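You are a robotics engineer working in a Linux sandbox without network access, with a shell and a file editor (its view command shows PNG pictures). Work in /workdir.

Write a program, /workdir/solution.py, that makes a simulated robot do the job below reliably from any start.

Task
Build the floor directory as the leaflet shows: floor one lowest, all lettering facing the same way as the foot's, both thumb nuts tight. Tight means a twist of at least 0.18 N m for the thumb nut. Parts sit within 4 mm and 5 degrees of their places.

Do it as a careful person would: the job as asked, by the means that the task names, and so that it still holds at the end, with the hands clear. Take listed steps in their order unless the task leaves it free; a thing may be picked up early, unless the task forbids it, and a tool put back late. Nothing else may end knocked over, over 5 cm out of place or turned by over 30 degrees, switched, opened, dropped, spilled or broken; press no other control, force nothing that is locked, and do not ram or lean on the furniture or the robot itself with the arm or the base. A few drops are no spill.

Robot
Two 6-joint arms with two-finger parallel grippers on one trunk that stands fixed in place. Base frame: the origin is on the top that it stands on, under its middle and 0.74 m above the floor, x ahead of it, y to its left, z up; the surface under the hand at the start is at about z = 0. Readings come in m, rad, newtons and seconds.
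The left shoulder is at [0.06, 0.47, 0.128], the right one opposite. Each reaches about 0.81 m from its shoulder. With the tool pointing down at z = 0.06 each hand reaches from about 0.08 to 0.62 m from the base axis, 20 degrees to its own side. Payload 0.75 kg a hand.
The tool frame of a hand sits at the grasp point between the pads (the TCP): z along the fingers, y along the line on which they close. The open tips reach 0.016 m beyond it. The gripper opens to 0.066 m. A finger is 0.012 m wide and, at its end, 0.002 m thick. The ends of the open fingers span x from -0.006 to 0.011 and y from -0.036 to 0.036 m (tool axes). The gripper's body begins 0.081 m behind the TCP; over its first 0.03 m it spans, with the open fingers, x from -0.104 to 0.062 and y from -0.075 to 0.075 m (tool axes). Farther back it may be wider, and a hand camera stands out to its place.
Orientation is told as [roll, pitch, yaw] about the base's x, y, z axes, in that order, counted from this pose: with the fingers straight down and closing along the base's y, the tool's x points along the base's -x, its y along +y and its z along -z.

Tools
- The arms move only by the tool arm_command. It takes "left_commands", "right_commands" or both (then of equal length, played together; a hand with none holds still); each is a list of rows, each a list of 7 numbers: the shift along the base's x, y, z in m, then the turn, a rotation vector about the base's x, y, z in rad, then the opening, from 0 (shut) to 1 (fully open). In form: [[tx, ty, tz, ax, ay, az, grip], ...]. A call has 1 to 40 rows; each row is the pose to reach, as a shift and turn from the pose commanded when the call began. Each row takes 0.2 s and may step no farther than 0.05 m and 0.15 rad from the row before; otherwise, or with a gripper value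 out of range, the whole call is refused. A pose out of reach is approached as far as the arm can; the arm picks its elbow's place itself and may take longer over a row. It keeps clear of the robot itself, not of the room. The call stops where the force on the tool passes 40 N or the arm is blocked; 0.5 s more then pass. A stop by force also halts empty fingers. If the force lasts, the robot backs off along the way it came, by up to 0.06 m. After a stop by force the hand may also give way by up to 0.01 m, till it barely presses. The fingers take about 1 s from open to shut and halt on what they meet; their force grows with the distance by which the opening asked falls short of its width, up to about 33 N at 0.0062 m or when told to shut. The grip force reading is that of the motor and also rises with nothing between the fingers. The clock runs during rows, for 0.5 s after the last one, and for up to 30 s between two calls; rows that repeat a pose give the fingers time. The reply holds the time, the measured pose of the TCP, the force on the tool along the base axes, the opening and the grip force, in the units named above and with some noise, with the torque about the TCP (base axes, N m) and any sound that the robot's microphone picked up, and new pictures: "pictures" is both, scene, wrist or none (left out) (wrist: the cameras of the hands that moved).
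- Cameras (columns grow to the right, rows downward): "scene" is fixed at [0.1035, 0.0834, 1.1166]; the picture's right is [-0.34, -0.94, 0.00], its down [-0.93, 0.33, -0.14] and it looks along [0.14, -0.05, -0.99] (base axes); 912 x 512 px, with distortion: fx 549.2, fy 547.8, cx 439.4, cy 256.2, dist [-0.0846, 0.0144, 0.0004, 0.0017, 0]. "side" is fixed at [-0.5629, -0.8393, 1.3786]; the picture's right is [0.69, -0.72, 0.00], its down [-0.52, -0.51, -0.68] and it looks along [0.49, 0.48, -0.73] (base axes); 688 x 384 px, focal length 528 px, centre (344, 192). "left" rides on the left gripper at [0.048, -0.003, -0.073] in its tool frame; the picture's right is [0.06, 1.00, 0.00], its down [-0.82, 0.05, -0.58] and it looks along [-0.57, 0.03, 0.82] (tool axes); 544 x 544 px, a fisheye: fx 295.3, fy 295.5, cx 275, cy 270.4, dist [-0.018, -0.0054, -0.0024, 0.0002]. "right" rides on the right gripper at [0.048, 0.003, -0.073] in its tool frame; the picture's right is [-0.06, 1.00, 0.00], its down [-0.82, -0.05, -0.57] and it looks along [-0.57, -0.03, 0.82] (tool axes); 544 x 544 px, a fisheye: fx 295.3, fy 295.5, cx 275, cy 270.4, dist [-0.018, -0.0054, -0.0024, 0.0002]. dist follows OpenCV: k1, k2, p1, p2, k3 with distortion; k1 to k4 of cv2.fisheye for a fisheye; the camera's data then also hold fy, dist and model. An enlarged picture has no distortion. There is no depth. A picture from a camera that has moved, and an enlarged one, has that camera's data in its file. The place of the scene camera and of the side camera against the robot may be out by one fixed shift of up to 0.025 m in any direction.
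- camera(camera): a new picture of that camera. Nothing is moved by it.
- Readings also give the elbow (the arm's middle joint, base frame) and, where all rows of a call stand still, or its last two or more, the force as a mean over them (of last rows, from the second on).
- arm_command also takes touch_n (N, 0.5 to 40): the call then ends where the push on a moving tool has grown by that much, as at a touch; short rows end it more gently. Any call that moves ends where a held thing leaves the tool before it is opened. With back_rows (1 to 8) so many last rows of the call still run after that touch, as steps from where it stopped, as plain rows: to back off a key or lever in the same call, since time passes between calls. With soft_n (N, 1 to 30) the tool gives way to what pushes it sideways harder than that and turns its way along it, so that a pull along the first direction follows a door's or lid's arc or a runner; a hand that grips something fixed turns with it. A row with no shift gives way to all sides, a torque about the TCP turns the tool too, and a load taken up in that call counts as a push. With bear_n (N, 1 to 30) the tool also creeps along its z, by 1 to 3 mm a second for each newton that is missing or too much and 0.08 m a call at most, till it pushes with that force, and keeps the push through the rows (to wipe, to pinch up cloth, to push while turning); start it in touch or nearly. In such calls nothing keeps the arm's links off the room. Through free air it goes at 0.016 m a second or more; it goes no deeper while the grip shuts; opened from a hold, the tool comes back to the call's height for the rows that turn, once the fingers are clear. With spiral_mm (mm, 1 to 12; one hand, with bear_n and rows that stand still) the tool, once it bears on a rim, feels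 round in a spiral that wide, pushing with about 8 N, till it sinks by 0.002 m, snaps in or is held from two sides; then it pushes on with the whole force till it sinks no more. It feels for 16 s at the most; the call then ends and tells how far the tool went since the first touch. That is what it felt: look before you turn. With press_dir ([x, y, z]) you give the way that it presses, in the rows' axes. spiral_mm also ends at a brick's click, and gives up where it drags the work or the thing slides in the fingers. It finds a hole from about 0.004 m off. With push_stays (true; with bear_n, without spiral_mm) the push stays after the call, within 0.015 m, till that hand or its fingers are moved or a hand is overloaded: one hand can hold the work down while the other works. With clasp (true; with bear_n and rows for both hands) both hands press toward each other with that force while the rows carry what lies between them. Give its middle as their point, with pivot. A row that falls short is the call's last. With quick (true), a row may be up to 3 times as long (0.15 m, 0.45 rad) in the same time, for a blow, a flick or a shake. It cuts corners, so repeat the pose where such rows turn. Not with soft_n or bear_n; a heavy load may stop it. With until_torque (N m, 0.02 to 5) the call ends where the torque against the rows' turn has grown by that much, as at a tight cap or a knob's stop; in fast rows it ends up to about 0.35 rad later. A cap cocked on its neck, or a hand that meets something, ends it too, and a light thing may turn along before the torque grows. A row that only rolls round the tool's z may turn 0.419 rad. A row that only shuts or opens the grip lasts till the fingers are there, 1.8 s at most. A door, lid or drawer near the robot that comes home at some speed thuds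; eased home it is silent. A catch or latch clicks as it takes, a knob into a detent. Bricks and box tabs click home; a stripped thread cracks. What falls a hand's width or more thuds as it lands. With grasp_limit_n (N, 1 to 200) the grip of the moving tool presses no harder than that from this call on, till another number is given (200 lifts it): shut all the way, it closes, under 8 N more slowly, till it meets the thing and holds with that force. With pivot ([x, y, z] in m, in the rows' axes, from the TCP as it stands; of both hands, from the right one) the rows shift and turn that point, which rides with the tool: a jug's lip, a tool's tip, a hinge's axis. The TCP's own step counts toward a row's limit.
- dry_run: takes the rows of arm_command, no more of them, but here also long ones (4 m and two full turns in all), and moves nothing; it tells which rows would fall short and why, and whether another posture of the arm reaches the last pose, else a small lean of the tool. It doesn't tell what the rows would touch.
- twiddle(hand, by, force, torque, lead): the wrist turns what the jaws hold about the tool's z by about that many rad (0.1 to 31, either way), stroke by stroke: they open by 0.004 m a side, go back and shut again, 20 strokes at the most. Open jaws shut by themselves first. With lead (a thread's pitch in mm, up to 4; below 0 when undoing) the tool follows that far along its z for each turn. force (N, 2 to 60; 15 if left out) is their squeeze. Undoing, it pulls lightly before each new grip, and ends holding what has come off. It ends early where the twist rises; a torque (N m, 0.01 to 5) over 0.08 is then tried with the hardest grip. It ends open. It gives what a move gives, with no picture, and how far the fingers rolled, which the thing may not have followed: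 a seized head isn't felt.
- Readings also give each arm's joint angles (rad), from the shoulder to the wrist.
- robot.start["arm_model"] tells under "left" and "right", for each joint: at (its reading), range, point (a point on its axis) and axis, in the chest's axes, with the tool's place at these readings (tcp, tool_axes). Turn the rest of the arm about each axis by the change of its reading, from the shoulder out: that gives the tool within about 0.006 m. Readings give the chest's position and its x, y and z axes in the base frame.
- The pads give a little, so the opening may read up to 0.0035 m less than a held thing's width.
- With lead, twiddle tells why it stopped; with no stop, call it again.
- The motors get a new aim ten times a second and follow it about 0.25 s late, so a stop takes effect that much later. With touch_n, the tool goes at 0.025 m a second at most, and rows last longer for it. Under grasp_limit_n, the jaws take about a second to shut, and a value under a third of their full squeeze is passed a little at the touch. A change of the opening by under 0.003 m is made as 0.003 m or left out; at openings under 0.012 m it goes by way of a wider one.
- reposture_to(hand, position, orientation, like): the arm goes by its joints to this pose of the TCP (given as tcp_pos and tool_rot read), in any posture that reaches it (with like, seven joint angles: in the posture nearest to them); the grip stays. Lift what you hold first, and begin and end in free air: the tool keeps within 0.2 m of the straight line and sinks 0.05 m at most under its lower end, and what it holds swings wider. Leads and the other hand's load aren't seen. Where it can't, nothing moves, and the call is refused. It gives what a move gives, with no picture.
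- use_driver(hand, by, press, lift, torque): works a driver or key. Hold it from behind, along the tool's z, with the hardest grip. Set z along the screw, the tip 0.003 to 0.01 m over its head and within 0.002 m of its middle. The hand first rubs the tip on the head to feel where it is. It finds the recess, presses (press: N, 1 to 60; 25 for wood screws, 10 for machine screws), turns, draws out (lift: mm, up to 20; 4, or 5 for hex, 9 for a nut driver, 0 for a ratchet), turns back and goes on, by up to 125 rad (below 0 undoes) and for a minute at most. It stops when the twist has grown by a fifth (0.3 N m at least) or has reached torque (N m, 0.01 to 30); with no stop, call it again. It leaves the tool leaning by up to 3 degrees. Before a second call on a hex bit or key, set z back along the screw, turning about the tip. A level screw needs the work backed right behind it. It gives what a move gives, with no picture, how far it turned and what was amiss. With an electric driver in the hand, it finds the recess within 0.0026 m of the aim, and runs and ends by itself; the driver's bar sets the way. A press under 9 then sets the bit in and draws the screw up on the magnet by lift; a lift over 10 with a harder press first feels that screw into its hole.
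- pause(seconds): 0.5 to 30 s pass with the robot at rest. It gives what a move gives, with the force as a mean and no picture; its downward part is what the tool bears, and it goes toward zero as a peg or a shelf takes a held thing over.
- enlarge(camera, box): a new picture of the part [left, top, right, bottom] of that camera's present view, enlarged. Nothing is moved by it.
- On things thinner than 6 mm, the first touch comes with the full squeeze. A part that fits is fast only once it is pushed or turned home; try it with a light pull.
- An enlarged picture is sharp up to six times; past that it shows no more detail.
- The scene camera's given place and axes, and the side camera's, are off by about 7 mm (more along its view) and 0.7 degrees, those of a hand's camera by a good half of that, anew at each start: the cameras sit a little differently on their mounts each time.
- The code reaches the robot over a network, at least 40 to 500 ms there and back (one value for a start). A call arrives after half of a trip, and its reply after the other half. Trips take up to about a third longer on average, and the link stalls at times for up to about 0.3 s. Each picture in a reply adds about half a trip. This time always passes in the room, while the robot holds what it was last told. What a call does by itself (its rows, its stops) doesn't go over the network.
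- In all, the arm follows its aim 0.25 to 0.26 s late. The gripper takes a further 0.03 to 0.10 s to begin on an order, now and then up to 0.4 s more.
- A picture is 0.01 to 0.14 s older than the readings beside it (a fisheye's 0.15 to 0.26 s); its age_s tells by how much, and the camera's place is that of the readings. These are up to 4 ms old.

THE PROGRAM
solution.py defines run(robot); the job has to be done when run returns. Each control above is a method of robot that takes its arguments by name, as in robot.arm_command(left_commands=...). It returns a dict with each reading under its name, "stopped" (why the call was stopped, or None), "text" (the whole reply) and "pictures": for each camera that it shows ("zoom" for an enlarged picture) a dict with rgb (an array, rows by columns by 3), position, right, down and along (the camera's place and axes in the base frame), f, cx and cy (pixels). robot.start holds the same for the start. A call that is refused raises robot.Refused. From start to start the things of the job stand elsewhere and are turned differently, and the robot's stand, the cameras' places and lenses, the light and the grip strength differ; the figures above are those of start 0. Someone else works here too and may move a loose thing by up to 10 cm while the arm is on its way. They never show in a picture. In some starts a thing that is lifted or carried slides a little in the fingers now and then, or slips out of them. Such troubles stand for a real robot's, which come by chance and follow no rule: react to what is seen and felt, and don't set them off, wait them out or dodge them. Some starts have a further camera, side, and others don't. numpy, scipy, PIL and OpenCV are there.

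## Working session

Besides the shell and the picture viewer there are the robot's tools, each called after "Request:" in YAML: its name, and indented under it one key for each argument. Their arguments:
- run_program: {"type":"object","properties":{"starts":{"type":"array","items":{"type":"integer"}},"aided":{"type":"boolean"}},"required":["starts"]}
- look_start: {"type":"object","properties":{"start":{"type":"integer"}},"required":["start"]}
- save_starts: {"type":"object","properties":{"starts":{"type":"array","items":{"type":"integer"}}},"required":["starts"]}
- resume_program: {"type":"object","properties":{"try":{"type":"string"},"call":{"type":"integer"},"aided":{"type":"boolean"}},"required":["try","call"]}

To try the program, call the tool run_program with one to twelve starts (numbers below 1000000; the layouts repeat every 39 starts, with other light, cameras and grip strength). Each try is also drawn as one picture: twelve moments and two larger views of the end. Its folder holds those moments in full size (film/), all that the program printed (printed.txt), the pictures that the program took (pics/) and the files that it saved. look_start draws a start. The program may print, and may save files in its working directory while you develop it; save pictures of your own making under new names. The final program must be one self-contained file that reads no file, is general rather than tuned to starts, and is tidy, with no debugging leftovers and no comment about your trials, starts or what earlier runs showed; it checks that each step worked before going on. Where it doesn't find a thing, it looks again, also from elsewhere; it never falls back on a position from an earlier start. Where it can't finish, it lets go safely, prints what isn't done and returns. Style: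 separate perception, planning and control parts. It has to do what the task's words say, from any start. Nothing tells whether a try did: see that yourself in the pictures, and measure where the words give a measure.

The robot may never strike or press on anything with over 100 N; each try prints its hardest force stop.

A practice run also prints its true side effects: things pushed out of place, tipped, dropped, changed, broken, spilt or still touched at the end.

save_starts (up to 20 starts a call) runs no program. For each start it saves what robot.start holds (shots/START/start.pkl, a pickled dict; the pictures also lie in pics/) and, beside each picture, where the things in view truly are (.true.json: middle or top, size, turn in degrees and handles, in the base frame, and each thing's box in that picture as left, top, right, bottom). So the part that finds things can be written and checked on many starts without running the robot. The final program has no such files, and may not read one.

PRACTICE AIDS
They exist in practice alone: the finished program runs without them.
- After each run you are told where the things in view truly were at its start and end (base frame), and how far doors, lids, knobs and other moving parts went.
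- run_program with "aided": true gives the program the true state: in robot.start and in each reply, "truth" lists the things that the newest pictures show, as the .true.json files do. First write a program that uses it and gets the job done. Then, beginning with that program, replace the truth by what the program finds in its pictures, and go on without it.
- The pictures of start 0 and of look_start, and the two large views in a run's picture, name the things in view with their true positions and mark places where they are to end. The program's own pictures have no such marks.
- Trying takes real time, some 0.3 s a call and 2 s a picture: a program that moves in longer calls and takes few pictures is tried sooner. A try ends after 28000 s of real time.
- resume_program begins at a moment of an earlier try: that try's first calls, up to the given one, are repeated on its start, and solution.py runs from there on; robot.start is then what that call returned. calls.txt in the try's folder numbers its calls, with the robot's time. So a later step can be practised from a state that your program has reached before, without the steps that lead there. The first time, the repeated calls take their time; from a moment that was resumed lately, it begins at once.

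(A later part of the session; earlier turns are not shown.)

```bash
cd /workdir && cat src/g_survey.py dev/hooks.py
```

```text
# ======================================================================================================
# Perception: finding and telling apart the things of the job
# ======================================================================================================

ON_TABLE = spread((40, 40, 0.4), (0.1, 0.1, 10))
SOUGHT = {"foot": (FOOT, dark), "rack": (FULL_RACK, wooden), "holder": (FULL_HOLDER, wooden), "rail": (RAIL, None),
          "first nut": (NUT, dark), "second nut": (NUT, dark)}
BOARD_COLOURS = {"red": (0.06, -0.86, -1.03), "orange": (0.31, -0.28, -0.95), "yellow": (0.27, 0.0, -1.0),
                 "green": (-0.63, -0.25, -0.8), "blue": (-0.66, -0.48, -0.13), "purple": (-0.33, -0.74, -0.27),
                 "grey": (-0.2, -0.27, -0.32), "plate": (0.38, 0.27, 0.17)}
QUARTERS = [flat_pose(0, 0, quarter * np.pi / 2) for quarter in range(4)]


def lying(rotation, middle, height):
    """The pose of a part that rests turned so, with the point that far along its z at this height."""
    return frame(rotation, height * EZ) @ shift(z=-middle)


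RESTS = {SLAT: [lying(rot_x(-np.pi / 2), SLAT_HEIGHT / 2, THICKNESS / 2)],
         PLATE: [lying(rot_x(-np.pi / 2), PLATE_HEIGHT / 2, THICKNESS / 2)],
         POST: [lying(rot_y(end) @ rot_z(roll), POST_LENGTH / 2, POST_HALF) for end in (np.pi / 2, -np.pi / 2) for roll in (0, np.pi)],
         RAIL: [np.eye(4), lying(rot_x(np.pi), RAIL_HEIGHT, 0)] + [lying(rot_x(side * np.pi / 2), 0.005, 0.013) for side in (-1, 1)],
         NUT: [np.eye(4), lying(rot_x(np.pi), NUT_HEIGHT, 0)]}


def colour_gap(colours, name):
    """How far colours are from a board's; brightness counts half."""
    off = colours - BOARD_COLOURS[name]
    return np.linalg.norm(off - 0.5 * off.mean(-1, keepdims=True), axis=-1)


def tint_of(name):
    if name in BOARD_COLOURS:
        return lambda colours: colour_gap(colours, name) < 0.35
    return SOUGHT[name][1] if name in SOUGHT else None


class Survey:
    """Finds the things on the table, and finds them again when they are not where they were."""

    def __init__(self, world, eyes):
        self.world, self.eyes, self.card = world, eyes, CardSearch()
        self.anchored, self.astray, self.votes = set(), set(), {}

    def missing(self):
        return [name for name in SOUGHT if not self.world.thing(name)]

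    def study(self, view):
        """Check the known things in a picture and search it for the missing ones.
        A camera's pictures count once it has seen the foot, which can't be taken for anything else."""
        for name in SOUGHT:
            if self.world.thing(name):
                found = self.confirm(view, self.world.thing(name))
            else:
                found = self.discover(view, name)
            if name == "foot":
                if not found and view.camera not in self.anchored:
                    return
                self.anchored.add(view.camera)
                self.place_leaflet(view)

    def confirm(self, view, thing):
        found = self.eyes.sight(view, thing, loaded=True)
        self.votes[thing.name] += {True: 1, None: 0, False: -1}[found]
        twin = any(t is not thing and t.shape is thing.shape and norm(t.pose[:2, 3] - thing.pose[:2, 3]) < 0.02
                   for t in self.world.things)
        if twin or self.votes[thing.name] <= 0:
            self.world.things = [other for other in self.world.things if not other.rides_on(thing)]
        return found

    def discover(self, view, name):
        shape, tint = SOUGHT[name]
        poses = self.seek(view, shape, tint)
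        if not poses:
            return False
        pose = poses[0] if np.sin(yaw_of(poses[0])) < 0 else poses[0] @ flat_pose(0, 0, np.pi)
        if name == "rack":
            options = [pose @ shift(y=0.03 * step) for step in (-1, 0, 1)]
            (mismatch, order), pose = min(((self.board_order(view, option), option) for option in options), key=lambda o: o[0])
            if mismatch > 0.35:
                return False
        thing = self.world.add(name, RACK if name == "rack" else shape, None, pose, ON_TABLE)
        if name == "rack":
            for board, y in zip(order, RACK_SLOTS):
                self.world.add(board, PLATE if board == "plate" else SLAT, thing, shift(0, y, RACK_FLOOR),
                               spread((1.5, 0.7, 0.2), (2, 0.1, 0.4)))
        self.votes[name] = 1
        return self.eyes.sight(view, thing, loaded=True, doubt=self.nearby(view))

    def place_leaflet(self, view):
        if view.camera in HANDS:
            self.card.add(view, self.world.cameras[view.camera].pose)
        if self.card.best() is not None:
            leaflet = self.world.thing("leaflet") or self.world.add("leaflet", LEAFLET, None, np.eye(4), np.zeros(6))
            leaflet.local = self.card.best()

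    def nearby(self, view):
        """How far a shape may truly lie from the spot at which it matched a view from above."""
        return spread(4, 1.5) if view.camera in self.anchored else spread((7, 7, 15), 3)

    def seek(self, view, shape, tint, rests=(np.eye(4),), skip=(), around=None, reach=0.14):
        """The poses in which a shape is seen resting on the table, the best first."""
        camera, hidden = self.world.cameras[view.camera].pose, self.world.screen(view.camera, skip)
        top = TopView(view, camera, hidden)
        allowed = top.shown & (np.abs(top.grid - (0.35, 0)) < (0.35, 0.62)).all(-1)
        for centre, radius in [((0, 0), 0.06)] + [(SHOULDER[hand][:2], 0.1) for hand in HANDS]:
            allowed &= np.linalg.norm(top.grid - centre, axis=-1) > radius
        for thing in self.world.standing():
            if thing not in skip:
                allowed &= footprint_gap(thing, top.grid) > 0.008
        if around is not None:
            allowed &= np.linalg.norm(top.grid - around[:2], axis=-1) < reach
        doubt, found = np.diag(self.nearby(view) ** 2), []
        for pose in (pose for rest in rests for pose in top.candidates(shape, rest, tint, allowed, 4)):
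            fit = Fit(view, shape, inverse(camera) @ pose, doubt, hidden, starts=12, spacing=3)
            whole = len(Fit.outline(view, shape, fit.pose, None, 3)[0])
            if fit.count > max(13, 0.6 * whole) and fit.match > 0.7 and view.shows(fit.pose[:3, 3], 25):
                found.append((fit.score * fit.match, pose))
        return [pose for _, pose in sorted(found, key=lambda item: -item[0])]

    def find_grooves(self, view):
        """Tell the two posts apart from their holder, each turned as its groove is seen."""
        holder = self.world.thing("holder")
        holder.shape = HOLDER
        posts = [self.world.add(name, POST, holder, shift(x, 0, HOLDER_FLOOR), spread((0.7, 0.7, 0.3), (0.3, 0.3, 2)))
                 for name, x in (("first post", -HOLDER_X), ("second post", HOLDER_X))]
        for post in posts:
            self.orient(view, post)

    def orient(self, view, thing):
        """Settle by a close picture which way round a thing lies. True if that is not as it was believed."""
        turned = np.eye(4)
        if thing.shape is POST:
            turned = self.eyes.likeliest(view, thing, QUARTERS)
        elif thing.shape in LETTERING:
            turned = lettered_way(self.world, view, thing)
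        thing.reframe(turned)
        self.eyes.sight(view, thing)
        return not np.allclose(turned, np.eye(4))

    def lose(self, thing):
        """A dropped part is kept under the table's top, out of everything's way, until it is found."""
        thing.attach(None, shift(*thing.pose[:2, 3], -0.5), np.zeros(6))
        self.astray.add(thing)

    def follow_moves(self, view):
        """Check the things on the table and follow those that were moved; gives those that are still missed."""
        things = [thing for thing in self.world.standing() if thing.shape is not LEAFLET and thing not in self.astray]
        gone = [thing for thing in things if self.eyes.sight(view, thing, loaded=True) is False]
        return [thing for thing in gone if not self.relocate(view, thing, 0.14)]

    def spot(self, view, thing, places, reach):
        """Search a picture for a thing: where it was, on its moved support, at places on the foot, and on the table."""
        base = thing.base()
        if thing not in self.astray:
            if not (self.eyes.sight(view, base, loaded=True, least=0.7) or self.relocate(view, base, reach)):
                return False
            if thing is base or self.eyes.sight(view, thing, least=0.7):
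                return True
        was = thing.parent, thing.local, ON_TABLE * 0.1
        for place in places:
            thing.attach(self.world.thing("foot"), place, spread((1, 1, 2), 0.5))
            if view.camera in HANDS and self.eyes.sight(view, thing, least=0.8):
                self.astray.discard(thing)
                return True
            thing.attach(*was)
        return self.relocate(view, thing, reach)

    def relocate(self, view, thing, reach):
        """Search a picture for a thing that was dropped, or that was moved with all that sits on it."""
        was, riders = thing.pose, self.world.riders(thing)
        rests = RESTS.get(thing.shape, QUARTERS[::2])
        poses = self.seek(view, self.world.loaded_shape(thing), tint_of(thing.name), rests, riders, was[:3, 3], reach)
        if thing.shape not in RESTS:
            poses = [pose for pose in poses if pose[:3, 0] @ was[:3, 0] > 0]
        if not poses:
            return False
        thing.attach(None, poses[0], ON_TABLE, pivot=frame(poses[0][:3, :3].T))
        self.astray.discard(thing)
        if thing.shape is RACK:
            thing.local = thing.local @ self.slots_off(view, thing)
        return bool(self.eyes.sight(view, thing, loaded=True, doubt=self.nearby(view)))

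    def slots_off(self, view, rack):
        """The shift of the rack, by whole slots, at which its boards' colours match best."""
        table, boards = self.table_colour(view), self.world.riders(rack)[1:]
        moves = [shift(y=0.03 * step) for step in (0, -1, 1, -2, 2, -3, 3)]
        if len(boards) < 3:
            return moves[0]
        mismatch = [[self.colour_off(view, table, board.name, rack.pose @ move @ board.local) for board in boards] for move in moves]
        return moves[int(np.argmin(np.minimum(mismatch, 0.5).mean(1) + 0.05 * (np.arange(len(moves)) > 0)))]

    def table_colour(self, view):
        return table_colour(view, self.world.cameras[view.camera].pose, self.world.screen(view.camera, ()))

    def colour_off(self, view, table, name, pose):
        """How far the colour along the top of a board at this pose is from that of the named board."""
        back, height = inverse(self.world.cameras[view.camera].pose), PLATE_HEIGHT if name == "plate" else SLAT_HEIGHT
        hidden, least = self.world.screen(view.camera, self.world.things), 9.0
        for across in (-0.003, 0, 0.003):
            seen = apply(back @ pose, along_x(np.linspace(-0.07, 0.07, 15), across, height))
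            seen = seen[view.shows(seen) & ~hidden(seen)]
            if len(seen) > 4:
                least = min(least, float(colour_gap(np.median(view.colours(seen), 0) - table, name)))
        return least

    def board_order(self, view, rack):
        """Which board stands in which slot of a rack at this pose, and the worst mismatch of a colour."""
        table, names = self.table_colour(view), list(BOARD_COLOURS)
        costs = np.array([[self.colour_off(view, table, name, rack @ shift(0, y, RACK_FLOOR)) for name in names] for y in RACK_SLOTS])
        slots, numbers = linear_sum_assignment(costs ** 2)
        return costs[slots, numbers].max(), [names[number] for number in numbers]


def footprint_gap(thing, spots):
    """How far spots on the table lie outside the rectangle that a thing covers."""
    corners = np.vstack([apply(thing.pose @ pose, half * BOX_CORNERS) for pose, half in thing.shape.blocks])[:, :2]
    axes = rot_z(yaw_of(thing.pose))[:2, :2]
    low, high, spots = (corners @ axes).min(0), (corners @ axes).max(0), np.asarray(spots)[..., :2] @ axes
    return np.linalg.norm(np.maximum(np.maximum(low - spots, spots - high), 0), axis=-1)


# The lettered face of a thing: its y, its height, and patches (x from, x to, z from, z to, in mm); the last is bare.
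LETTERING = {SLAT: (-THICKNESS / 2, SLAT_HEIGHT, [(-87, -76, 9, 20), (-60, -25, 9, 18), (-71, -66, 10, 20)]),
             PLATE: (-THICKNESS / 2, PLATE_HEIGHT, [(-55, -20, 29, 34), (-55, -20, 11, 16)]),
             FOOT: (-0.02, None, [(-60, 60, 18, 26), (90, 120, 18, 26)])}


def lettered_way(world, view, thing):
    """The turn of a thing's frame that agrees with the lettering in a picture, or with a bare face."""
    _, height, patches = LETTERING[thing.shape]
    turns = QUARTERS[::2]
    turns += [turned @ frame(rot_y(np.pi), height * EZ) for turned in turns if height]
    inks = np.array([[ink(world, view, thing, turned, patch) for patch in patches] for turned in turns])
    for turned, values in zip(turns, inks):
        if values[:-1].min() > np.maximum(0.08, 2.2 * values[-1]):
            return turned
    return turns[int(inks[::2].max() < 0.06)]


def ink(world, view, thing, turned, patch):
    """The contrast of fine strokes in a patch of the lettered face, were the thing turned so; nan if it is not seen."""
    x, z = np.meshgrid(np.arange(patch[0] - 3, patch[1] + 3, 0.5) * MM, np.arange(*patch[2:]) * MM)
    pose = inverse(world.cameras[view.camera].pose) @ thing.pose @ turned
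    seen = apply(pose, np.dstack([x, np.full(x.shape, LETTERING[thing.shape][0]), z]))
    points = seen.reshape(-1, 3)[::7]
    clear = view.shows(points) & ~world.screen(view.camera, [thing])(points)
    coarse = np.linalg.norm(points, axis=1).mean() > 0.0011 * view.focal[0]
    if coarse or clear.mean() < 0.9 or pose[:3, 1] @ unit(points.mean(0)) < 0.45:
        return np.nan
    colours = view.colours(seen)
    strokes = cv2.blur(colours, (3, 1)) - cv2.blur(colours, (13, 1))
    return np.linalg.norm(strokes[:, 6:-6], axis=-1).mean()




# ---- development hooks (not part of the final program) ----
import pickle,time,glob,io,os,sys,traceback
_SH={n:v for n,v in list(globals().items()) if isinstance(v,Shape)}
_G=globals(); _T0=time.time(); _LOG=open('log.txt','w',buffering=1); np.set_printoptions(precision=1,suppress=True,linewidth=220)
class _Rob:
    def __init__(s,r,n=0): s.r=r; s.start=r.start; s.Refused=r.Refused; s.n=n; s.t=r.start['time_s']; s.last=r.start; s.truth=None
    def __getattr__(s,n):
        def f(**k):
            if STOPAT and s.n>=STOPAT: raise RuntimeError('STOPAT')
            try: r=getattr(s.r,n)(**k)
            except s.Refused as e: s.n+=1; log('REFUSED',n,e); raise
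            s.n+=1; s.t=r.get('time_s',s.t); s.last=r
            if r.get('truth'): s.truth=r['truth']
            if r.get('stopped') or n=='twiddle': log('STOP' if r.get('stopped') else 'CALL',n,r.get('stopped'),r['text'][:300].replace('\n',' | ') if n!='arm_command' else '')
            for l in r['text'].split('\n'):
                if n in('arm_command','pause','reposture_to') and (VERBOSE or not l.startswith(('time_s','left_','right_','chest'))): log('TEXT',l[:250])
            return r
        return f
def log(*a): print(f'{ROB.n:4d} {ROB.t:6.1f}',*a,file=_LOG)
class _P(pickle.Pickler):
    def persistent_id(s,o):
        if isinstance(o,_Rob): return 'ROB'
        if isinstance(o,Shape):
            for n,v in _SH.items():
                if v is o: return n
        if isinstance(o,type) and _G.get(o.__name__) is o and o.__module__==Shape.__module__: return o.__name__
class _U(pickle.Unpickler):
    def persistent_load(s,n): return ROB if n=='ROB' else _G[n]
def _vstate(s): return {k:v for k,v in s.__dict__.items() if k not in ('tone','logs')}
View.__getstate__=_vstate
def checkpoint(tag):
    for a in JOB.crew.arms.values(): a.reply={k:v for k,v in a.reply.items() if k!='pictures'}
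    c=JOB.crew.survey.card; JOB.crew.survey.card=None if 'survey' in JOB.done else c
    _P(open(f'ck_{ROB.n:04d}_{ROB.t:.1f}.pkl','wb')).dump(JOB); JOB.crew.survey.card=c; log('CHECKPOINT',tag,f'real {time.time()-_T0:.0f}')
def _canvas(view): return (255*(view.rgb[...,::-1]/255)**.75).astype(np.uint8)
def _dots(im,px,color):
    for u in px: cv2.circle(im,(int(u[0]*16),int(u[1]*16)),11,color,-1,cv2.LINE_AA,4)
_fit=Eyes.fit
def _fit2(s,view,body,*a,**k):
    f=_fit(s,view,body,*a,**k)
    if not hasattr(view,'im'): view.im=_canvas(view); view.n=ROB.n
    if f.count: _dots(view.im,Fit.outline(view,f.shape,f.pose,f.hidden,7)[1],(0,255,0) if f.match>.6 else (0,0,255))
    cv2.imwrite(f'o_{view.n:04d}.jpg',view.im,[1,88]); m=f.root@f.x
    log(f'  fit {view.camera:5s} {body.name:11s} n={f.count:3d} m={f.match:.2f} |x|={norm(f.x):.1f}',m[:3]*1e3,m[3:]/DEG)
    return f
Eyes.fit=_fit2
def _wrap(cls,name,before=None,after=None):
    old=getattr(cls,name)
    def f(s,*a,**k):
        if before: before(s,*a,**k)
        r=old(s,*a,**k)
        if after: after(s,r,*a,**k)
        return r
    setattr(cls,name,f)
def _gs(g): return f'pad{apply(g.pose,PAD)*1e3} z{g.pose[:3,2].round(2).tolist()} x{g.pose[:3,0].round(1).tolist()}'
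def _place(T): return f'{T[:3,3]*1e3} {turn_vector(T)/DEG}'
def _force(a): return np.array(a.reply.get(a.hand+'_ft_force',(0,0,0)))
_wrap(Crew,'close_on',lambda s,h,t,g,**k:log('CLOSE_ON',h,t.name,_gs(g)),lambda s,r,h,t,g,**k:log(' held',_gs(s.held(h)),'gap',round(s.arms[h].limb.gap*1e3,1)))
_wrap(Crew,'travel',None,lambda s,r,h,q,*a,**k:log(' travel',h,s.arms[h].tool.pose[:3,3]*1e3,'err',difference(tool_at(h,q),s.arms[h].tool.pose)[:3]*1e3))
_wrap(Crew,'bring',None,lambda s,r,*a:(log('BROUGHT',r),checkpoint('brought')))
_wrap(Fitter,'measure',None,lambda s,r,*a,**k:log(' measured',_place(s.place()),'sd',(lambda J:np.sqrt(np.diag(J@s.world.belief.cov@J.T)))(s.world.belief.relation(s.thing,s.foot))*1e3,s.world.load(s.hand) and _gs(s.crew.held(s.hand))))
_wrap(Fitter,'hover',None,lambda s,r,p,pts,*a,**k:log(' hover',r,(apply(s.place(),pts)-apply(p,pts)).ravel()*1e3,'F',_force(s.arm)))
def _slid(s,r,*p,**k):
    d=difference(s.place(),p[-1]); log(' slide',d[:3]*1e3,d[3:]/DEG,'F',_force(s.arm))
    if PEEK: peek(s)
    if SNAP and s.thing.shape is not POST: s.crew.eyes.robot.enlarge(camera=s.watcher,box=s.crew.eyes._box(s.watcher,apply(s.foot.pose,(s.sights[:,None]+.02*BOX_CORNERS).reshape(-1,3))) or [40,40,500,500])
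_wrap(Fitter,'slide',None,_slid)
_steps=Job.steps
def _steps2(s):
    for name,step in _steps(s):
        if name in s.done: continue
        log('STEP',name); yield name,step
        checkpoint('after '+name); 0
        if name==UNTIL: return
Job.steps=_steps2
def peek(s):
    global log
    w=s.world; saved=pickle.loads(pickle.dumps([w.belief.cov]+[getattr(m,'local',getattr(m,'offset',None)) for m in w.belief.members])); L=log; log=lambda *a:None
    s.thing.loosen(spread(1,1.5)); l0=s.thing.local.copy(); s.crew.look(s.watcher,s.targets()+[s.thing],apply(s.foot.pose,spots(s.sights,.03))); log=L
    if s.thing.shape is POST: c=POST_HALF*s.variant[1]; d=(apply(inverse(s.seat)@s.place(),c)-c-(0,0,.028))*1e3*(*-s.variant[1][:2],1)
    else: d=_place(s.place())
    log('   PEEK',d,'inhand',difference(s.thing.local,l0)[3:]/DEG)
    w.belief.cov=saved[0]
    for m,v in zip(w.belief.members,saved[1:]): setattr(m,'local' if hasattr(m,'local') else 'offset',v)
_wrap(Belief,'worst',None,lambda s,r,b,o,p:log('  worst',o.name,r*1e3))
def _rolled(a,r,ang,step,**k): ang>0 and log(f' roll {ang:.2f} q6 {a.limb.read[5]:.3f} lag {joints_for(a.hand,a.aim,a.limb.read)[5]-a.limb.read[5]:.3f} twist {a.twist():.2f} gap {a.limb.gap*1e3:.1f}',apply(a.tool.pose,NutFitter.GRIP)*1e3,[(x['centre'],x['yaw']) for x in ROB.truth or [] if x['name']=='thumb nut' and x['centre'][2]>.1])
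_wrap(Arm,'roll',None,_rolled)
_wrap(NutFitter,'take_hold',None,lambda s,r,*a:log(' hold',apply(inverse(s.arm.tool.pose)@s.thing.pose,.0105*EZ)*1e3,f'height {s.height()*1e3:.1f} tilt {180-lean_of(s.arm.tool.pose)/DEG:.1f} force {a[2]}',apply(s.arm.tool.pose,s.GRIP)*1e3))
_wrap(Eyes,'catch_up',None,lambda s,r,v,b:log('  CATCHUP',b.name,r))
_wrap(Fitter,'withdraw',lambda s:(log('WITHDRAW'),print('retry',s.thing.name,end='; ')))
_LAST=['']
def _tinit(s,m): Exception.__init__(s,m); _LAST[0]=m; log('TROUBLE',m,[f.name for f in traceback.extract_stack()[-9:-1] if f.name not in ('f','__init__')])
Trouble.__init__=_tinit
_wrap(Recovery,'clear_up',lambda s,d,p:(log('RECOVER',[t.name for t in d]),print('recover',_LAST[0][:60],ROB.n,end='; '),checkpoint('trouble')),lambda s,r,*a:log('RECOVERED'))
_wrap(Survey,'relocate',None,lambda s,r,v,t,reach:log(' RELOCATE',v.camera,t.name,r,_place(t.pose)))
_wrap(Survey,'orient',None,lambda s,r,v,t:r and log(' REORIENT',t.name))
_wrap(Survey,'slots_off',None,lambda s,r,v,t:r[1,3] and log(' SLOTS_OFF',r[1,3]))
_wrap(Survey,'lose',lambda s,t:log(' LOSE',t.name,_place(t.pose)))
_wrap(Fitter,'off',None,lambda s,r,*a:log(' off',r.ravel()*1e3))
_ink=ink
def ink(w,v,t,T,p):
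    r=_ink(w,v,t,T,p); _INK.append(r*1e3); return r
_INK=[]; _lw=lettered_way
def lettered_way(w,v,t):
    _INK.clear(); r=_lw(w,v,t); log('  ink',t.name,' '.join('-' if x!=x else f'{x:.0f}' for x in _INK)); return r
_wrap(Job,'last_look',None,lambda s,r:[log(' FINAL',t.name,_place(t.local)) for t in s.world.riders(s.world.thing('foot'))[1:]])
_wrap(Arm,'follow',None,lambda s,r,p,*a,**k:LEADS and log('  follow',s.hand,'err',difference(tool_at(s.hand,p[-1]),s.tool.pose)[:3]*1e3,'q',np.round(p[-1],2).tolist(),'dq',(p[-1]-s.limb.joints)*1e3,'aim-read',(joints_for(s.hand,s.aim,s.limb.read)-s.limb.read)*1e3,'side',s.side,'bias',s.bias.ravel()*1e3))
VERBOSE=False; LEADS=False; STOPAT=None
SNAP=False; UNTIL=None; PEEK=False
def run(robot):
    global ROB,JOB
    ROB=_Rob(robot); t=robot.start['time_s']
    if t>0:
        start=os.path.basename(os.getcwd()).split('_')[1]
        F=sorted(glob.glob(f'/workdir/runs/*_{start}*/ck_*.pkl'),key=lambda f:(round(abs(float(f.split('_')[-1][:-4])-t),1),[-ord(c) for c in f]))
        ROB.n=int(F[0].split('_')[-2]); JOB=_U(open(F[0],'rb')).load(); log('RESUMED',F[0],t)
    else: JOB=Job(ROB)
    if not hasattr(JOB,'recovery'):
        JOB.robot=ROB; JOB.recovery=Recovery(JOB.crew); JOB.doubted=None; JOB.crew.tight=set(); JOB.crew.survey.astray=set(); JOB.done+=['cameras','inspection']
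    try: JOB.work()
    except Exception as e:
        log(traceback.format_exc()); print('FAILED',repr(e))
    print('done',JOB.done[-1:],ROB.n,round(ROB.t)); log('END',f'real {time.time()-_T0:.0f}')
```

```bash
cd /workdir && cat src/d_parts.py src/c_fit.py
```

```text
# ======================================================================================================
# Perception: the shapes of the parts and of the hand
# ======================================================================================================
# Each part's frame lies under its middle, x along its length, z up; lettering faces its -y.
# A post's x points out of its groove.

SOCKET_X, SOCKET_HALF, SOCKET_FLOOR, FOOT_TOP = 0.108, 0.0104, 0.008, 0.036
POST_LENGTH, STUD_TIP, POST_HALF, GROOVE_HALF = 0.211, 0.2334, 0.010, 0.0037
HOLDER_X, HOLDER_FLOOR, HOLDER_TOP = 0.035, 0.006, 0.030
SLAT_HALF, SLAT_HEIGHT, THICKNESS = 0.104, 0.026, 0.006
PLATE_HALF, PLATE_HEIGHT = 0.075, 0.045
RAIL_THICKNESS, RAIL_HEIGHT = 0.010, 0.020
NUT_RADIUS, NUT_HEIGHT, THREAD_LENGTH, THREAD_PITCH = 0.0133, 0.018, 0.006, 0.001
RACK_FLOOR, RACK_SLOTS = 0.006, np.arange(8) * 0.03 - 0.105
CARD_HALF, CARD_DEPTH, CARD_RIDGE = 0.21, 0.0965, np.array([0, 0.0375, 0.265])
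POST_TOP = SOCKET_FLOOR + POST_LENGTH
FLOOR_COLOURS = ("red", "orange", "yellow", "green", "blue", "purple", "grey")


def foot_shape():
    shape = Shape().box(-0.14, 0.14, -0.0547, 0.0547, 0, SOCKET_FLOOR)
    shape.box(-0.13, 0.13, -0.02, 0.02, SOCKET_FLOOR, FOOT_TOP)
    for x in (-SOCKET_X, SOCKET_X):
        shape.rectangle(x - SOCKET_HALF, x + SOCKET_HALF, -SOCKET_HALF, SOCKET_HALF, FOOT_TOP)
    return shape.block(-0.14, 0.14, -0.055, 0.055, 0, SOCKET_FLOOR).block(-0.13, 0.13, -0.02, 0.02, 0, FOOT_TOP)


def post_shape():
    h, groove, back = POST_HALF, GROOVE_HALF, POST_HALF - 0.007
    corners = [(-h, -h), (h, -h), (h, -groove), (back, -groove), (back, groove), (h, groove), (h, h), (-h, h)]
    shape = Shape().outline(corners, POST_LENGTH).outline(corners, 0)
    for x, y in corners:
        shape.line((x, y, 0), (x, y, POST_LENGTH))
    shape.solid(-h, back, -h, h, 0, POST_LENGTH)
    shape.solid(-h, h, groove, h, 0, POST_LENGTH).solid(-h, h, -h, -groove, 0, POST_LENGTH)
    shape.block(-h, h, -h, h, 0, POST_LENGTH).block(-0.003, 0.003, -0.003, 0.003, POST_LENGTH, STUD_TIP)
    return shape.rod(0.003, POST_LENGTH, STUD_TIP - 0.001).ring(0, 0, STUD_TIP, 0.002)


def board_shape(half, height):
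    shape = Shape().box(-half + 0.0002, half - 0.0002, -0.00285, 0.00285, 0.0001, height - 0.0001)
    return shape.block(-half, half, -THICKNESS / 2, THICKNESS / 2, 0, height)


def rail_shape():
    shape = Shape().box(-0.126, 0.126, -0.0129, 0.0129, 0, RAIL_THICKNESS)
    shape.box(-0.0798, 0.0798, -0.0076, 0.0076, RAIL_THICKNESS, RAIL_HEIGHT)
    shape.rectangle(-0.0762, 0.0762, -0.004, 0.004, RAIL_HEIGHT).block(-0.126, 0.126, -0.013, 0.013, 0, RAIL_HEIGHT)
    return shape.ring(-SOCKET_X, 0, RAIL_THICKNESS, 0.004).ring(SOCKET_X, 0, RAIL_THICKNESS, 0.004)


def nut_shape():
    shape = Shape().rod(NUT_RADIUS, 0.006, NUT_HEIGHT).rod(0.0073, 0, 0.006)
    shape.ring(0, 0, NUT_HEIGHT, NUT_RADIUS).ring(0, 0, 0.006, NUT_RADIUS)
    shape.block(-0.0125, 0.0125, -0.0125, 0.0125, 0, NUT_HEIGHT)
    return shape.ring(0, 0, 0, 0.0073).ring(0, 0, NUT_HEIGHT, 0.0031)


def rack_shape():
    shape = Shape().box(-0.085, 0.085, -0.125, 0.125, 0, RACK_FLOOR)
    walls = np.r_[-0.125, np.c_[RACK_SLOTS - 0.004, RACK_SLOTS + 0.004].ravel(), 0.125].reshape(-1, 2)
    for x, (y0, y1) in itertools.product((-0.062, 0.062), walls):
        shape.box(x - 0.007, x + 0.007, y0, y1, RACK_FLOOR, 0.014, bottom=False)
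    return shape.block(-0.085, 0.085, -0.125, 0.125, 0, 0.014)


def full_rack_shape():
    """The rack before it is known which board stands where."""
    shape = Shape().box(-0.085, 0.085, -0.125, 0.125, 0, RACK_FLOOR).block(-0.104, 0.104, -0.125, 0.125, 0, 0.051)
    for y in RACK_SLOTS[1:-1]:
        shape.add(board_shape(SLAT_HALF, SLAT_HEIGHT), shift(0, y, RACK_FLOOR))
    return shape


def holder_shape(full=False):
    """The posts' holder; if full, with posts whose grooves are not yet known."""
    shape = Shape().box(-0.07, 0.07, -0.035, 0.035, 0, HOLDER_TOP).block(-0.07, 0.07, -0.035, 0.035, 0, HOLDER_TOP)
    for x in (-HOLDER_X, HOLDER_X) if full else ():
        sides = x - POST_HALF, x + POST_HALF, -POST_HALF, POST_HALF, HOLDER_TOP
        shape.box(*sides, HOLDER_FLOOR + POST_LENGTH).block(*sides, HOLDER_FLOOR + STUD_TIP)
    return shape


def leaflet_shape():
    """A tent card; its blocks allow for its place being known only roughly."""
    half, front, ridge, back = CARD_HALF, np.array([0, -CARD_DEPTH, 0]), CARD_RIDGE, np.array([0, CARD_DEPTH, 0])
    shape = Shape().line(front - half * EX, front + half * EX, ridge + half * EX, ridge - half * EX, front - half * EX)
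    shape.solids.append(hull([point + side * half * EX for point in (front, ridge, back) for side in (-1, 1)]))
    for foot in (front, back):
        slope = frame(rot_x(np.arctan2(foot[1] - ridge[1], ridge[2])), foot)
        shape.block(-half - 0.008, half + 0.008, -0.006, 0.006, 0, norm(ridge - foot) + 0.005, slope)
    return shape


def hull(points):
    planes = np.unique(ConvexHull(points).equations.round(7), axis=0)
    return planes[:, :3], -planes[:, 3]


FOOT, POST, RAIL, NUT = foot_shape(), post_shape(), rail_shape(), nut_shape()
SLAT, PLATE = board_shape(SLAT_HALF, SLAT_HEIGHT), board_shape(PLATE_HALF, PLATE_HEIGHT)
RACK, FULL_RACK, HOLDER, FULL_HOLDER = rack_shape(), full_rack_shape(), holder_shape(), holder_shape(full=True)
LEAFLET = leaflet_shape()

OPENING = 0.066
TIP = np.array([0.0038, 0.0, 0.0158])


@functools.lru_cache(maxsize=64)
def finger_shape(gap):
    """Both fingers in the tool's frame, at this opening."""
    shape = Shape()
    for side in (-1, 1):
        def at(x, z, out=0.0):
            return x * MM, side * (gap / 2 + (out - 0.44 + 0.1015 * (16.65 - z)) * MM), z * MM

        shape.line(at(18.4, -34.4), at(8.8, 15.8), at(-1.1, 15.8), at(-23.7, -46.4))
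        shape.line(at(10.0, -39.4), at(2.5, -1.7), at(-15.9, -52.4))
        shape.line(at(8.8, 15.8, 1.2), at(17.2, -27.4, 16.7))
        shape.solids.append(hull([at(8.8, 15.8), at(-1.1, 15.8), at(8.8, 15.8, 1.4), at(-1.1, 15.8, 1.4),
                                  at(19, -37), at(-26, -52), at(19, -37, 20), at(-26, -52, 20)]))
        shape.solids.append(hull([at(x, z, out) for out in (0, 21) for x, z in
                                  ((19, -37), (25, -45), (26, -55), (18, -60), (18, -80), (-18, -80), (-26, -54))]))
    return shape.solid(-0.02, 0.02, -0.075, 0.075, -0.11, -0.0765)


# Balls (x, y, z, radius) that enclose the hand, in the tool's frame; a finger's y counts from its inner face.
FINGER_BALLS = MM * np.array([(4, 1, 11, 5.5), (3.5, 3, 2, 8), (2, 7, -12, 12), (0, 11, -30, 17), (-2, 15, -52, 23)])
HAND_BALLS = MM * np.array(
    [(0, y, -94, 23) for y in (-55, -28, 0, 28, 55)] + [(0, 0, -125, 34), (0, 0, -160, 34), (0, 0, -200, 42)]
    + [(-50, 0, -115, 26), (-88, -8, -113, 28), (-88, 8, -113, 28), (48, 0, -80, 17), (40, 0, -100, 22)])
FINGERS = 2 * len(FINGER_BALLS)


def hand_balls(gap):
    finger = FINGER_BALLS + (0, gap / 2, 0, 0)
    return np.vstack([finger, finger * (1, -1, 1, 1), HAND_BALLS])


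def moved_balls(pose, balls):
    return np.c_[apply(pose, balls[:, :3]), balls[:, 3]]


def link_balls(points):
    """Balls round the forearm (six) and the upper arm (five), from the points on the joints' axes."""
    shoulder, elbow, wrist = points[1:4]
    fore, upper = np.linspace(0.87, 0.12, 6)[:, None], np.linspace(1, 0, 5)[:, None]
    return np.c_[np.vstack([elbow + fore * (wrist - elbow), shoulder + upper * (elbow - shoulder)]),
                 MM * np.array([36, 30, 34, 36, 44, 52, 58, 56, 48, 48, 66])]


def balls_hide(balls, eye, points):
    rays, towards = points - eye, balls[:, :3] - eye
    share = np.clip(towards @ rays.T / (rays ** 2).sum(1), 0, 1)
    return (np.linalg.norm(towards[:, None] - share[..., None] * rays, axis=-1) < balls[:, 3:]).any(0)


# ======================================================================================================
# Perception: pictures and the fitting of edges
# ======================================================================================================

class View:
    """One picture with its lens. Points are given in the camera's frame: right, down, along."""

    def __init__(self, picture):
        self.rgb = np.asarray(picture["rgb"])
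        self.size = np.array(self.rgb.shape[1::-1])
        self.focal = np.array([picture["f"], picture.get("fy", picture["f"])])
        self.centre = np.array([picture["cx"], picture["cy"]])
        self.dist = picture.get("dist")
        self.fisheye = picture.get("model") == "fisheye"
        u, _, v = np.linalg.svd(np.array([picture[k] for k in ("right", "down", "along")]).T)
        self.given = frame(u @ v, picture["position"])
        self.tone = cv2.GaussianBlur(np.sqrt(self.rgb.astype(np.float32) / 255 + 0.01), (0, 0), 0.7)
        self.logs = cv2.GaussianBlur(np.log(self.rgb.astype(np.float32) + 8), (0, 0), 0.7)

    def project(self, points):
        x, y, z = points[..., 0], points[..., 1], points[..., 2]
        if self.fisheye:
            radius = np.hypot(x, y) + 1e-12
            angle = np.arctan2(radius, z)
            a2, k = angle * angle, self.dist
            scale = angle * (1 + a2 * (k[0] + a2 * (k[1] + a2 * (k[2] + a2 * k[3])))) / radius
            x, y = x * scale, y * scale
        else:
            z = np.maximum(z, 1e-4)
            x, y = x / z, y / z
            if self.dist is not None:
                k1, k2, p1, p2, k3 = self.dist
                r2 = np.minimum(x * x + y * y, 2.0)
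                scale = 1 + r2 * (k1 + r2 * (k2 + r2 * k3))
                x, y = (x * scale + 2 * p1 * x * y + p2 * (r2 + 2 * x * x),
                        y * scale + p1 * (r2 + 2 * y * y) + 2 * p2 * x * y)
        return np.stack([x, y], -1) * self.focal + self.centre - 0.5

    def shows(self, points, margin=3):
        pixels = self.project(points)
        inside = ((pixels > margin) & (pixels < self.size - 1 - margin)).all(-1) & (points[..., 2] > 0.005)
        if self.fisheye:
            inside &= np.linalg.norm(pixels - self.centre, axis=-1) < 1.01 * self.focal[0]
        return inside

    def sample(self, image, pixels):
        pixels = pixels.astype(np.float32)
        grid = pixels.reshape(len(pixels), -1, 2)
        values = cv2.remap(image, grid[..., 0], grid[..., 1], cv2.INTER_LINEAR, borderMode=cv2.BORDER_REPLICATE)
        return values.reshape(pixels.shape[:-1] + image.shape[2:])

    def colours(self, points):
        return self.sample(self.logs, self.project(points))

    def edges_across(self, pixels, normals, reach, count=6):
        """The clearest edges on a search line through each pixel: their offsets and strengths (0 to 1)."""
        steps = np.arange(-reach - 2, reach + 3)
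        tangents = normals[:, ::-1] * (1, -1)
        line = pixels[:, None] + steps[None, :, None] * normals[:, None]
        strips = np.array([self.sample(self.tone, line + t * tangents[:, None]) for t in (-3, -1.5, 0, 1.5, 3)])
        profile = strips.mean(0)
        slope = np.linalg.norm(profile[:, 2:] - profile[:, :-2], axis=-1)
        skew = np.linalg.norm(strips[-1] - strips[0], axis=-1)[:, 2:-2] / 3
        before, here, after = slope[:, :-2], slope[:, 1:-1], slope[:, 2:]
        clear = np.maximum(here - 1.5 * skew - 0.006, 0) * ((here > before) & (here >= after))
        fine = 0.5 * (before - after) / np.minimum(before - 2 * here + after, -1e-9)
        best = np.argsort(-clear, axis=1)[:, :count]
        offsets = np.take_along_axis(steps[2:-2] + np.clip(fine, -0.5, 0.5), best, 1)
        strength = np.take_along_axis(clear, best, 1)
        top = strength[:, :1] + 1e-9
        return offsets, strength / (strength + 0.012) * (0.6 + 0.4 * strength / top)


class Shape:
    """A rigid thing in its own frame: edges to look for, convex solids that hide what is behind them,
    and blocks (pose and half sizes) that the arms keep clear of."""

    def __init__(self):
        self.lines, self.rods, self.solids, self.blocks = [], [], [], []

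    def line(self, *corners, step=0.000499):
        for a, b in zip(corners, corners[1:]):
            a, b = np.array(a, float), np.array(b, float)
            count = max(2, int(norm(b - a) / step))
            along = (np.arange(count)[:, None] + 0.5) / count
            self.lines.append((a + along * (b - a), np.tile(unit(b - a), (count, 1))))
        return self

    def outline(self, corners, z):
        return self.line(*[(x, y, z) for x, y in list(corners) + [corners[0]]])

    def rectangle(self, x0, x1, y0, y1, z):
        return self.outline([(x0, y0), (x1, y0), (x1, y1), (x0, y1)], z)

    def ring(self, x, y, z, radius):
        angle = np.linspace(0, 2 * np.pi, 120, endpoint=False)
        cos, sin = np.cos(angle), np.sin(angle)
        self.lines.append((np.c_[x + radius * cos, y + radius * sin, z + 0 * cos], np.c_[-sin, cos, 0 * cos]))
        return self

    def solid(self, x0, x1, y0, y1, z0, z1):
        self.solids.append((np.vstack([np.eye(3), -np.eye(3)]), np.array([x1, y1, z1, -x0, -y0, -z0])))
        return self

    def block(self, x0, x1, y0, y1, z0, z1, pose=np.eye(4)):
        low, high = np.array([x0, y0, z0]), np.array([x1, y1, z1])
        self.blocks.append((pose @ shift(*(low + high) / 2), (high - low) / 2))
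        return self

    def box(self, x0, x1, y0, y1, z0, z1, bottom=True):
        self.rectangle(x0, x1, y0, y1, z1)
        if bottom:
            self.rectangle(x0, x1, y0, y1, z0)
        for x, y in itertools.product((x0, x1), (y0, y1)):
            self.line((x, y, z0), (x, y, z1))
        return self.solid(x0, x1, y0, y1, z0, z1)

    def rod(self, radius, z0, z1):
        """An upright cylinder round the z axis; the lines of its outline depend on the viewpoint."""
        self.rods.append((np.eye(4), radius, z0, z1))
        angle = np.arange(16) * np.pi / 8
        sides = np.vstack([np.c_[np.cos(angle), np.sin(angle), 0 * angle], EZ, -EZ])
        self.solids.append((sides, np.r_[np.full(16, 0.98 * radius), z1, -z0]))
        return self

    def add(self, other, pose):
        rotation, origin = pose[:3, :3], pose[:3, 3]
        self.lines += [(apply(pose, points), directions @ rotation.T) for points, directions in other.lines]
        self.rods += [(pose @ rod[0], *rod[1:]) for rod in other.rods]
        self.solids += [(normals @ rotation.T, limits + normals @ rotation.T @ origin) for normals, limits in other.solids]
        return self

    def edges_from(self, eye):
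        """Points on the edges, their directions and the number of their line, for an eye in this frame."""
        lines = list(self.lines)
        for pose, radius, z0, z1 in self.rods:
            x, y, _ = apply(inverse(pose), eye)
            if np.hypot(x, y) > 1.2 * radius:
                for angle in np.arctan2(y, x) + np.array([-1, 1]) * np.arccos(radius / np.hypot(x, y)):
                    ends = [(radius * np.cos(angle), radius * np.sin(angle), z) for z in (z0, z1)]
                    lines += Shape().line(*apply(pose, ends)).lines
        numbers = np.concatenate([np.full(len(points), k) for k, (points, _) in enumerate(lines)])
        return np.vstack([p for p, _ in lines]), np.vstack([d for _, d in lines]), numbers

    def hides(self, eye, points, grow=-0.00005):
        """Which of the points lie behind or inside this shape, seen from the eye (all in this frame)."""
        hidden = np.zeros(len(points), bool)
        rays = points - eye
        for normals, limits in self.solids:
            room = limits + grow - normals @ eye
            rate = rays @ normals.T
            at = room / np.where(np.abs(rate) < 1e-12, 1e-12, rate)
            enter = np.where(rate < -1e-12, at, 0).max(1)
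            leave = np.where(rate >= -1e-12, at, 1).min(1)
            hidden |= np.maximum(enter, 0) < np.minimum(leave, 1)
        return hidden


class Fit:
    """Lays a shape's edges on a picture's edges. The shape is expected at the pose guess (camera frame),
    give or take a small move with the covariance doubt; hidden(points) tells what lies behind other things.
    Results: pose, x and cov (the move, in units of the doubt), count (edge points in view), match (the
    share of them that was found) and score."""

    NOISE, BEVEL = 2.0, 0.0002

    def __init__(self, view, shape, guess, doubt, hidden=None, starts=30, spacing=5):
        self.view, self.shape, self.guess, self.hidden, self.spacing = view, shape, guess, hidden, spacing
        self.root, self.x, self.cov = np.linalg.cholesky(doubt), np.zeros(6), np.eye(6)
        for reach, tries in ((None, starts), (9, min(starts, 8)), (4, 1)):
            if not self._measure(reach):
                self.count, self.match, self.score = 0, 0.0, 0.0
                break
            self._settle(tries)
        self.pose = self.place(self.x)

    def place(self, x):
        return self.guess @ small_move(self.root @ x)

    @staticmethod
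    def outline(view, shape, pose, hidden, spacing):
        """Evenly spaced points on the edges that should be seen, with their pixels, normals and line numbers."""
        eye = inverse(pose)[:3, 3]
        points, directions, numbers = shape.edges_from(eye)
        seen = apply(pose, points)
        keep = view.shows(seen)
        points, directions, numbers, seen = points[keep], directions[keep], numbers[keep], seen[keep]
        pixels = view.project(seen)
        if len(points):
            step = np.r_[0, np.linalg.norm(np.diff(pixels, axis=0), axis=1) * (np.diff(numbers) == 0)]
            keep = np.diff(np.floor(np.cumsum(step) / spacing), prepend=0) > 0
            keep[keep] = ~shape.hides(eye, points[keep])
            if hidden and keep.any():
                keep[keep] = ~hidden(seen[keep])
            points, directions, pixels, numbers = points[keep], directions[keep], pixels[keep], numbers[keep]
        along = view.project(apply(pose, points + 1e-4 * directions)) - pixels
        along /= np.linalg.norm(along, axis=1, keepdims=True) + 1e-12
        return points, pixels, along[:, ::-1] * (1, -1), numbers

    def _measure(self, reach):
        """Linearise the edges' motion about x and collect the picture's edges near them."""
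        pose = self.place(self.x)
        points, pixels, normals, self.numbers = self.outline(self.view, self.shape, pose, self.hidden, self.spacing)
        self.count = len(points)
        if self.count < 6:
            return False
        moved = np.array([self.view.project(apply(self.place(self.x + 0.01 * e), points)) for e in np.eye(6)])
        self.slope = ((moved - pixels) * normals).sum(-1).T / 0.01
        self.reach = reach or int(np.clip(3 * np.percentile(np.linalg.norm(self.slope, axis=1), 80), 6, 80))
        self.offset, self.strength = self.view.edges_across(pixels, normals, self.reach)
        self.bevel = np.hypot(0.25, self.BEVEL * self.view.focal[0] / np.linalg.norm(apply(pose, points), axis=1).mean())
        return True

    def _support(self, moves, blur):
        """For trial moves of x: each point's best edge, as its support (0 to 1) and its offset."""
        gap = self.offset[None] - (moves @ self.slope.T)[..., None]
        support = self.strength[None] * np.exp(-0.5 * np.minimum((gap / blur) ** 2, 60))
        best = support.argmax(-1)
        return support.max(-1), self.offset[np.arange(self.count)[None], best]

    def _settle(self, tries):
        """Climb from several starts, with ever less blur, and keep the best summit."""
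        moves = np.zeros((1, 6))
        if tries > 1:
            typical = np.sqrt((self.slope ** 2).sum(1).mean())
            pool = np.random.default_rng(0).normal(size=(16 * tries, 6)) * min(1.2, self.reach / (2.5 * typical))
            every = slice(None, None, 1 + self.count // 200)
            gap = self.offset[None, every] - (pool @ self.slope[every].T)[..., None]
            rough = (self.strength[None, every] / (1 + (gap / (self.reach / 8)) ** 2)).max(-1).sum(1)
            moves = np.vstack([moves, pool[np.argsort(-rough)[:tries]]])
        for stage, blur in enumerate(np.geomspace(max(self.reach / 5, 1.5), 1.0, 12 if tries > 1 else 6)):
            support, target = self._support(moves, blur)
            if stage in (4, 8) and len(moves) > 4:
                keep = np.argsort(-support.sum(1))[:max(4, len(moves) // 3)]
                moves, support, target = moves[keep], support[keep], target[keep]
            trust = support / max(self.NOISE, blur) ** 2
            normal = (self.slope.T[None] * trust[:, None]) @ self.slope + np.eye(6)
            moves = np.linalg.solve(normal, ((trust * target) @ self.slope - self.x)[..., None])[..., 0]
        support, target = self._support(moves, 1.2)
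        scores = support.sum(1) - ((self.x + moves) ** 2).sum(1)
        best = int(scores.argmax())
        self.score, self.match = float(scores[best]), float((support[best] > 0.2).mean())
        self.x = self.x + (moves[best] if tries > 1 else self._weigh(support[best] / self.NOISE ** 2, target[best]))

    def _weigh(self, trust, target):
        """The last move. An edge is rounded, so a whole line may show a little to one side, however long it is."""
        lines = (self.numbers == np.unique(self.numbers)[:, None]) * trust
        shared = (lines @ self.slope).T / (lines.sum(1) + self.bevel ** -2)
        self.cov = np.linalg.inv((self.slope.T * trust) @ self.slope - shared @ lines @ self.slope + np.eye(6))
        return self.cov @ ((trust * target) @ self.slope - shared @ lines @ target - self.x)
```

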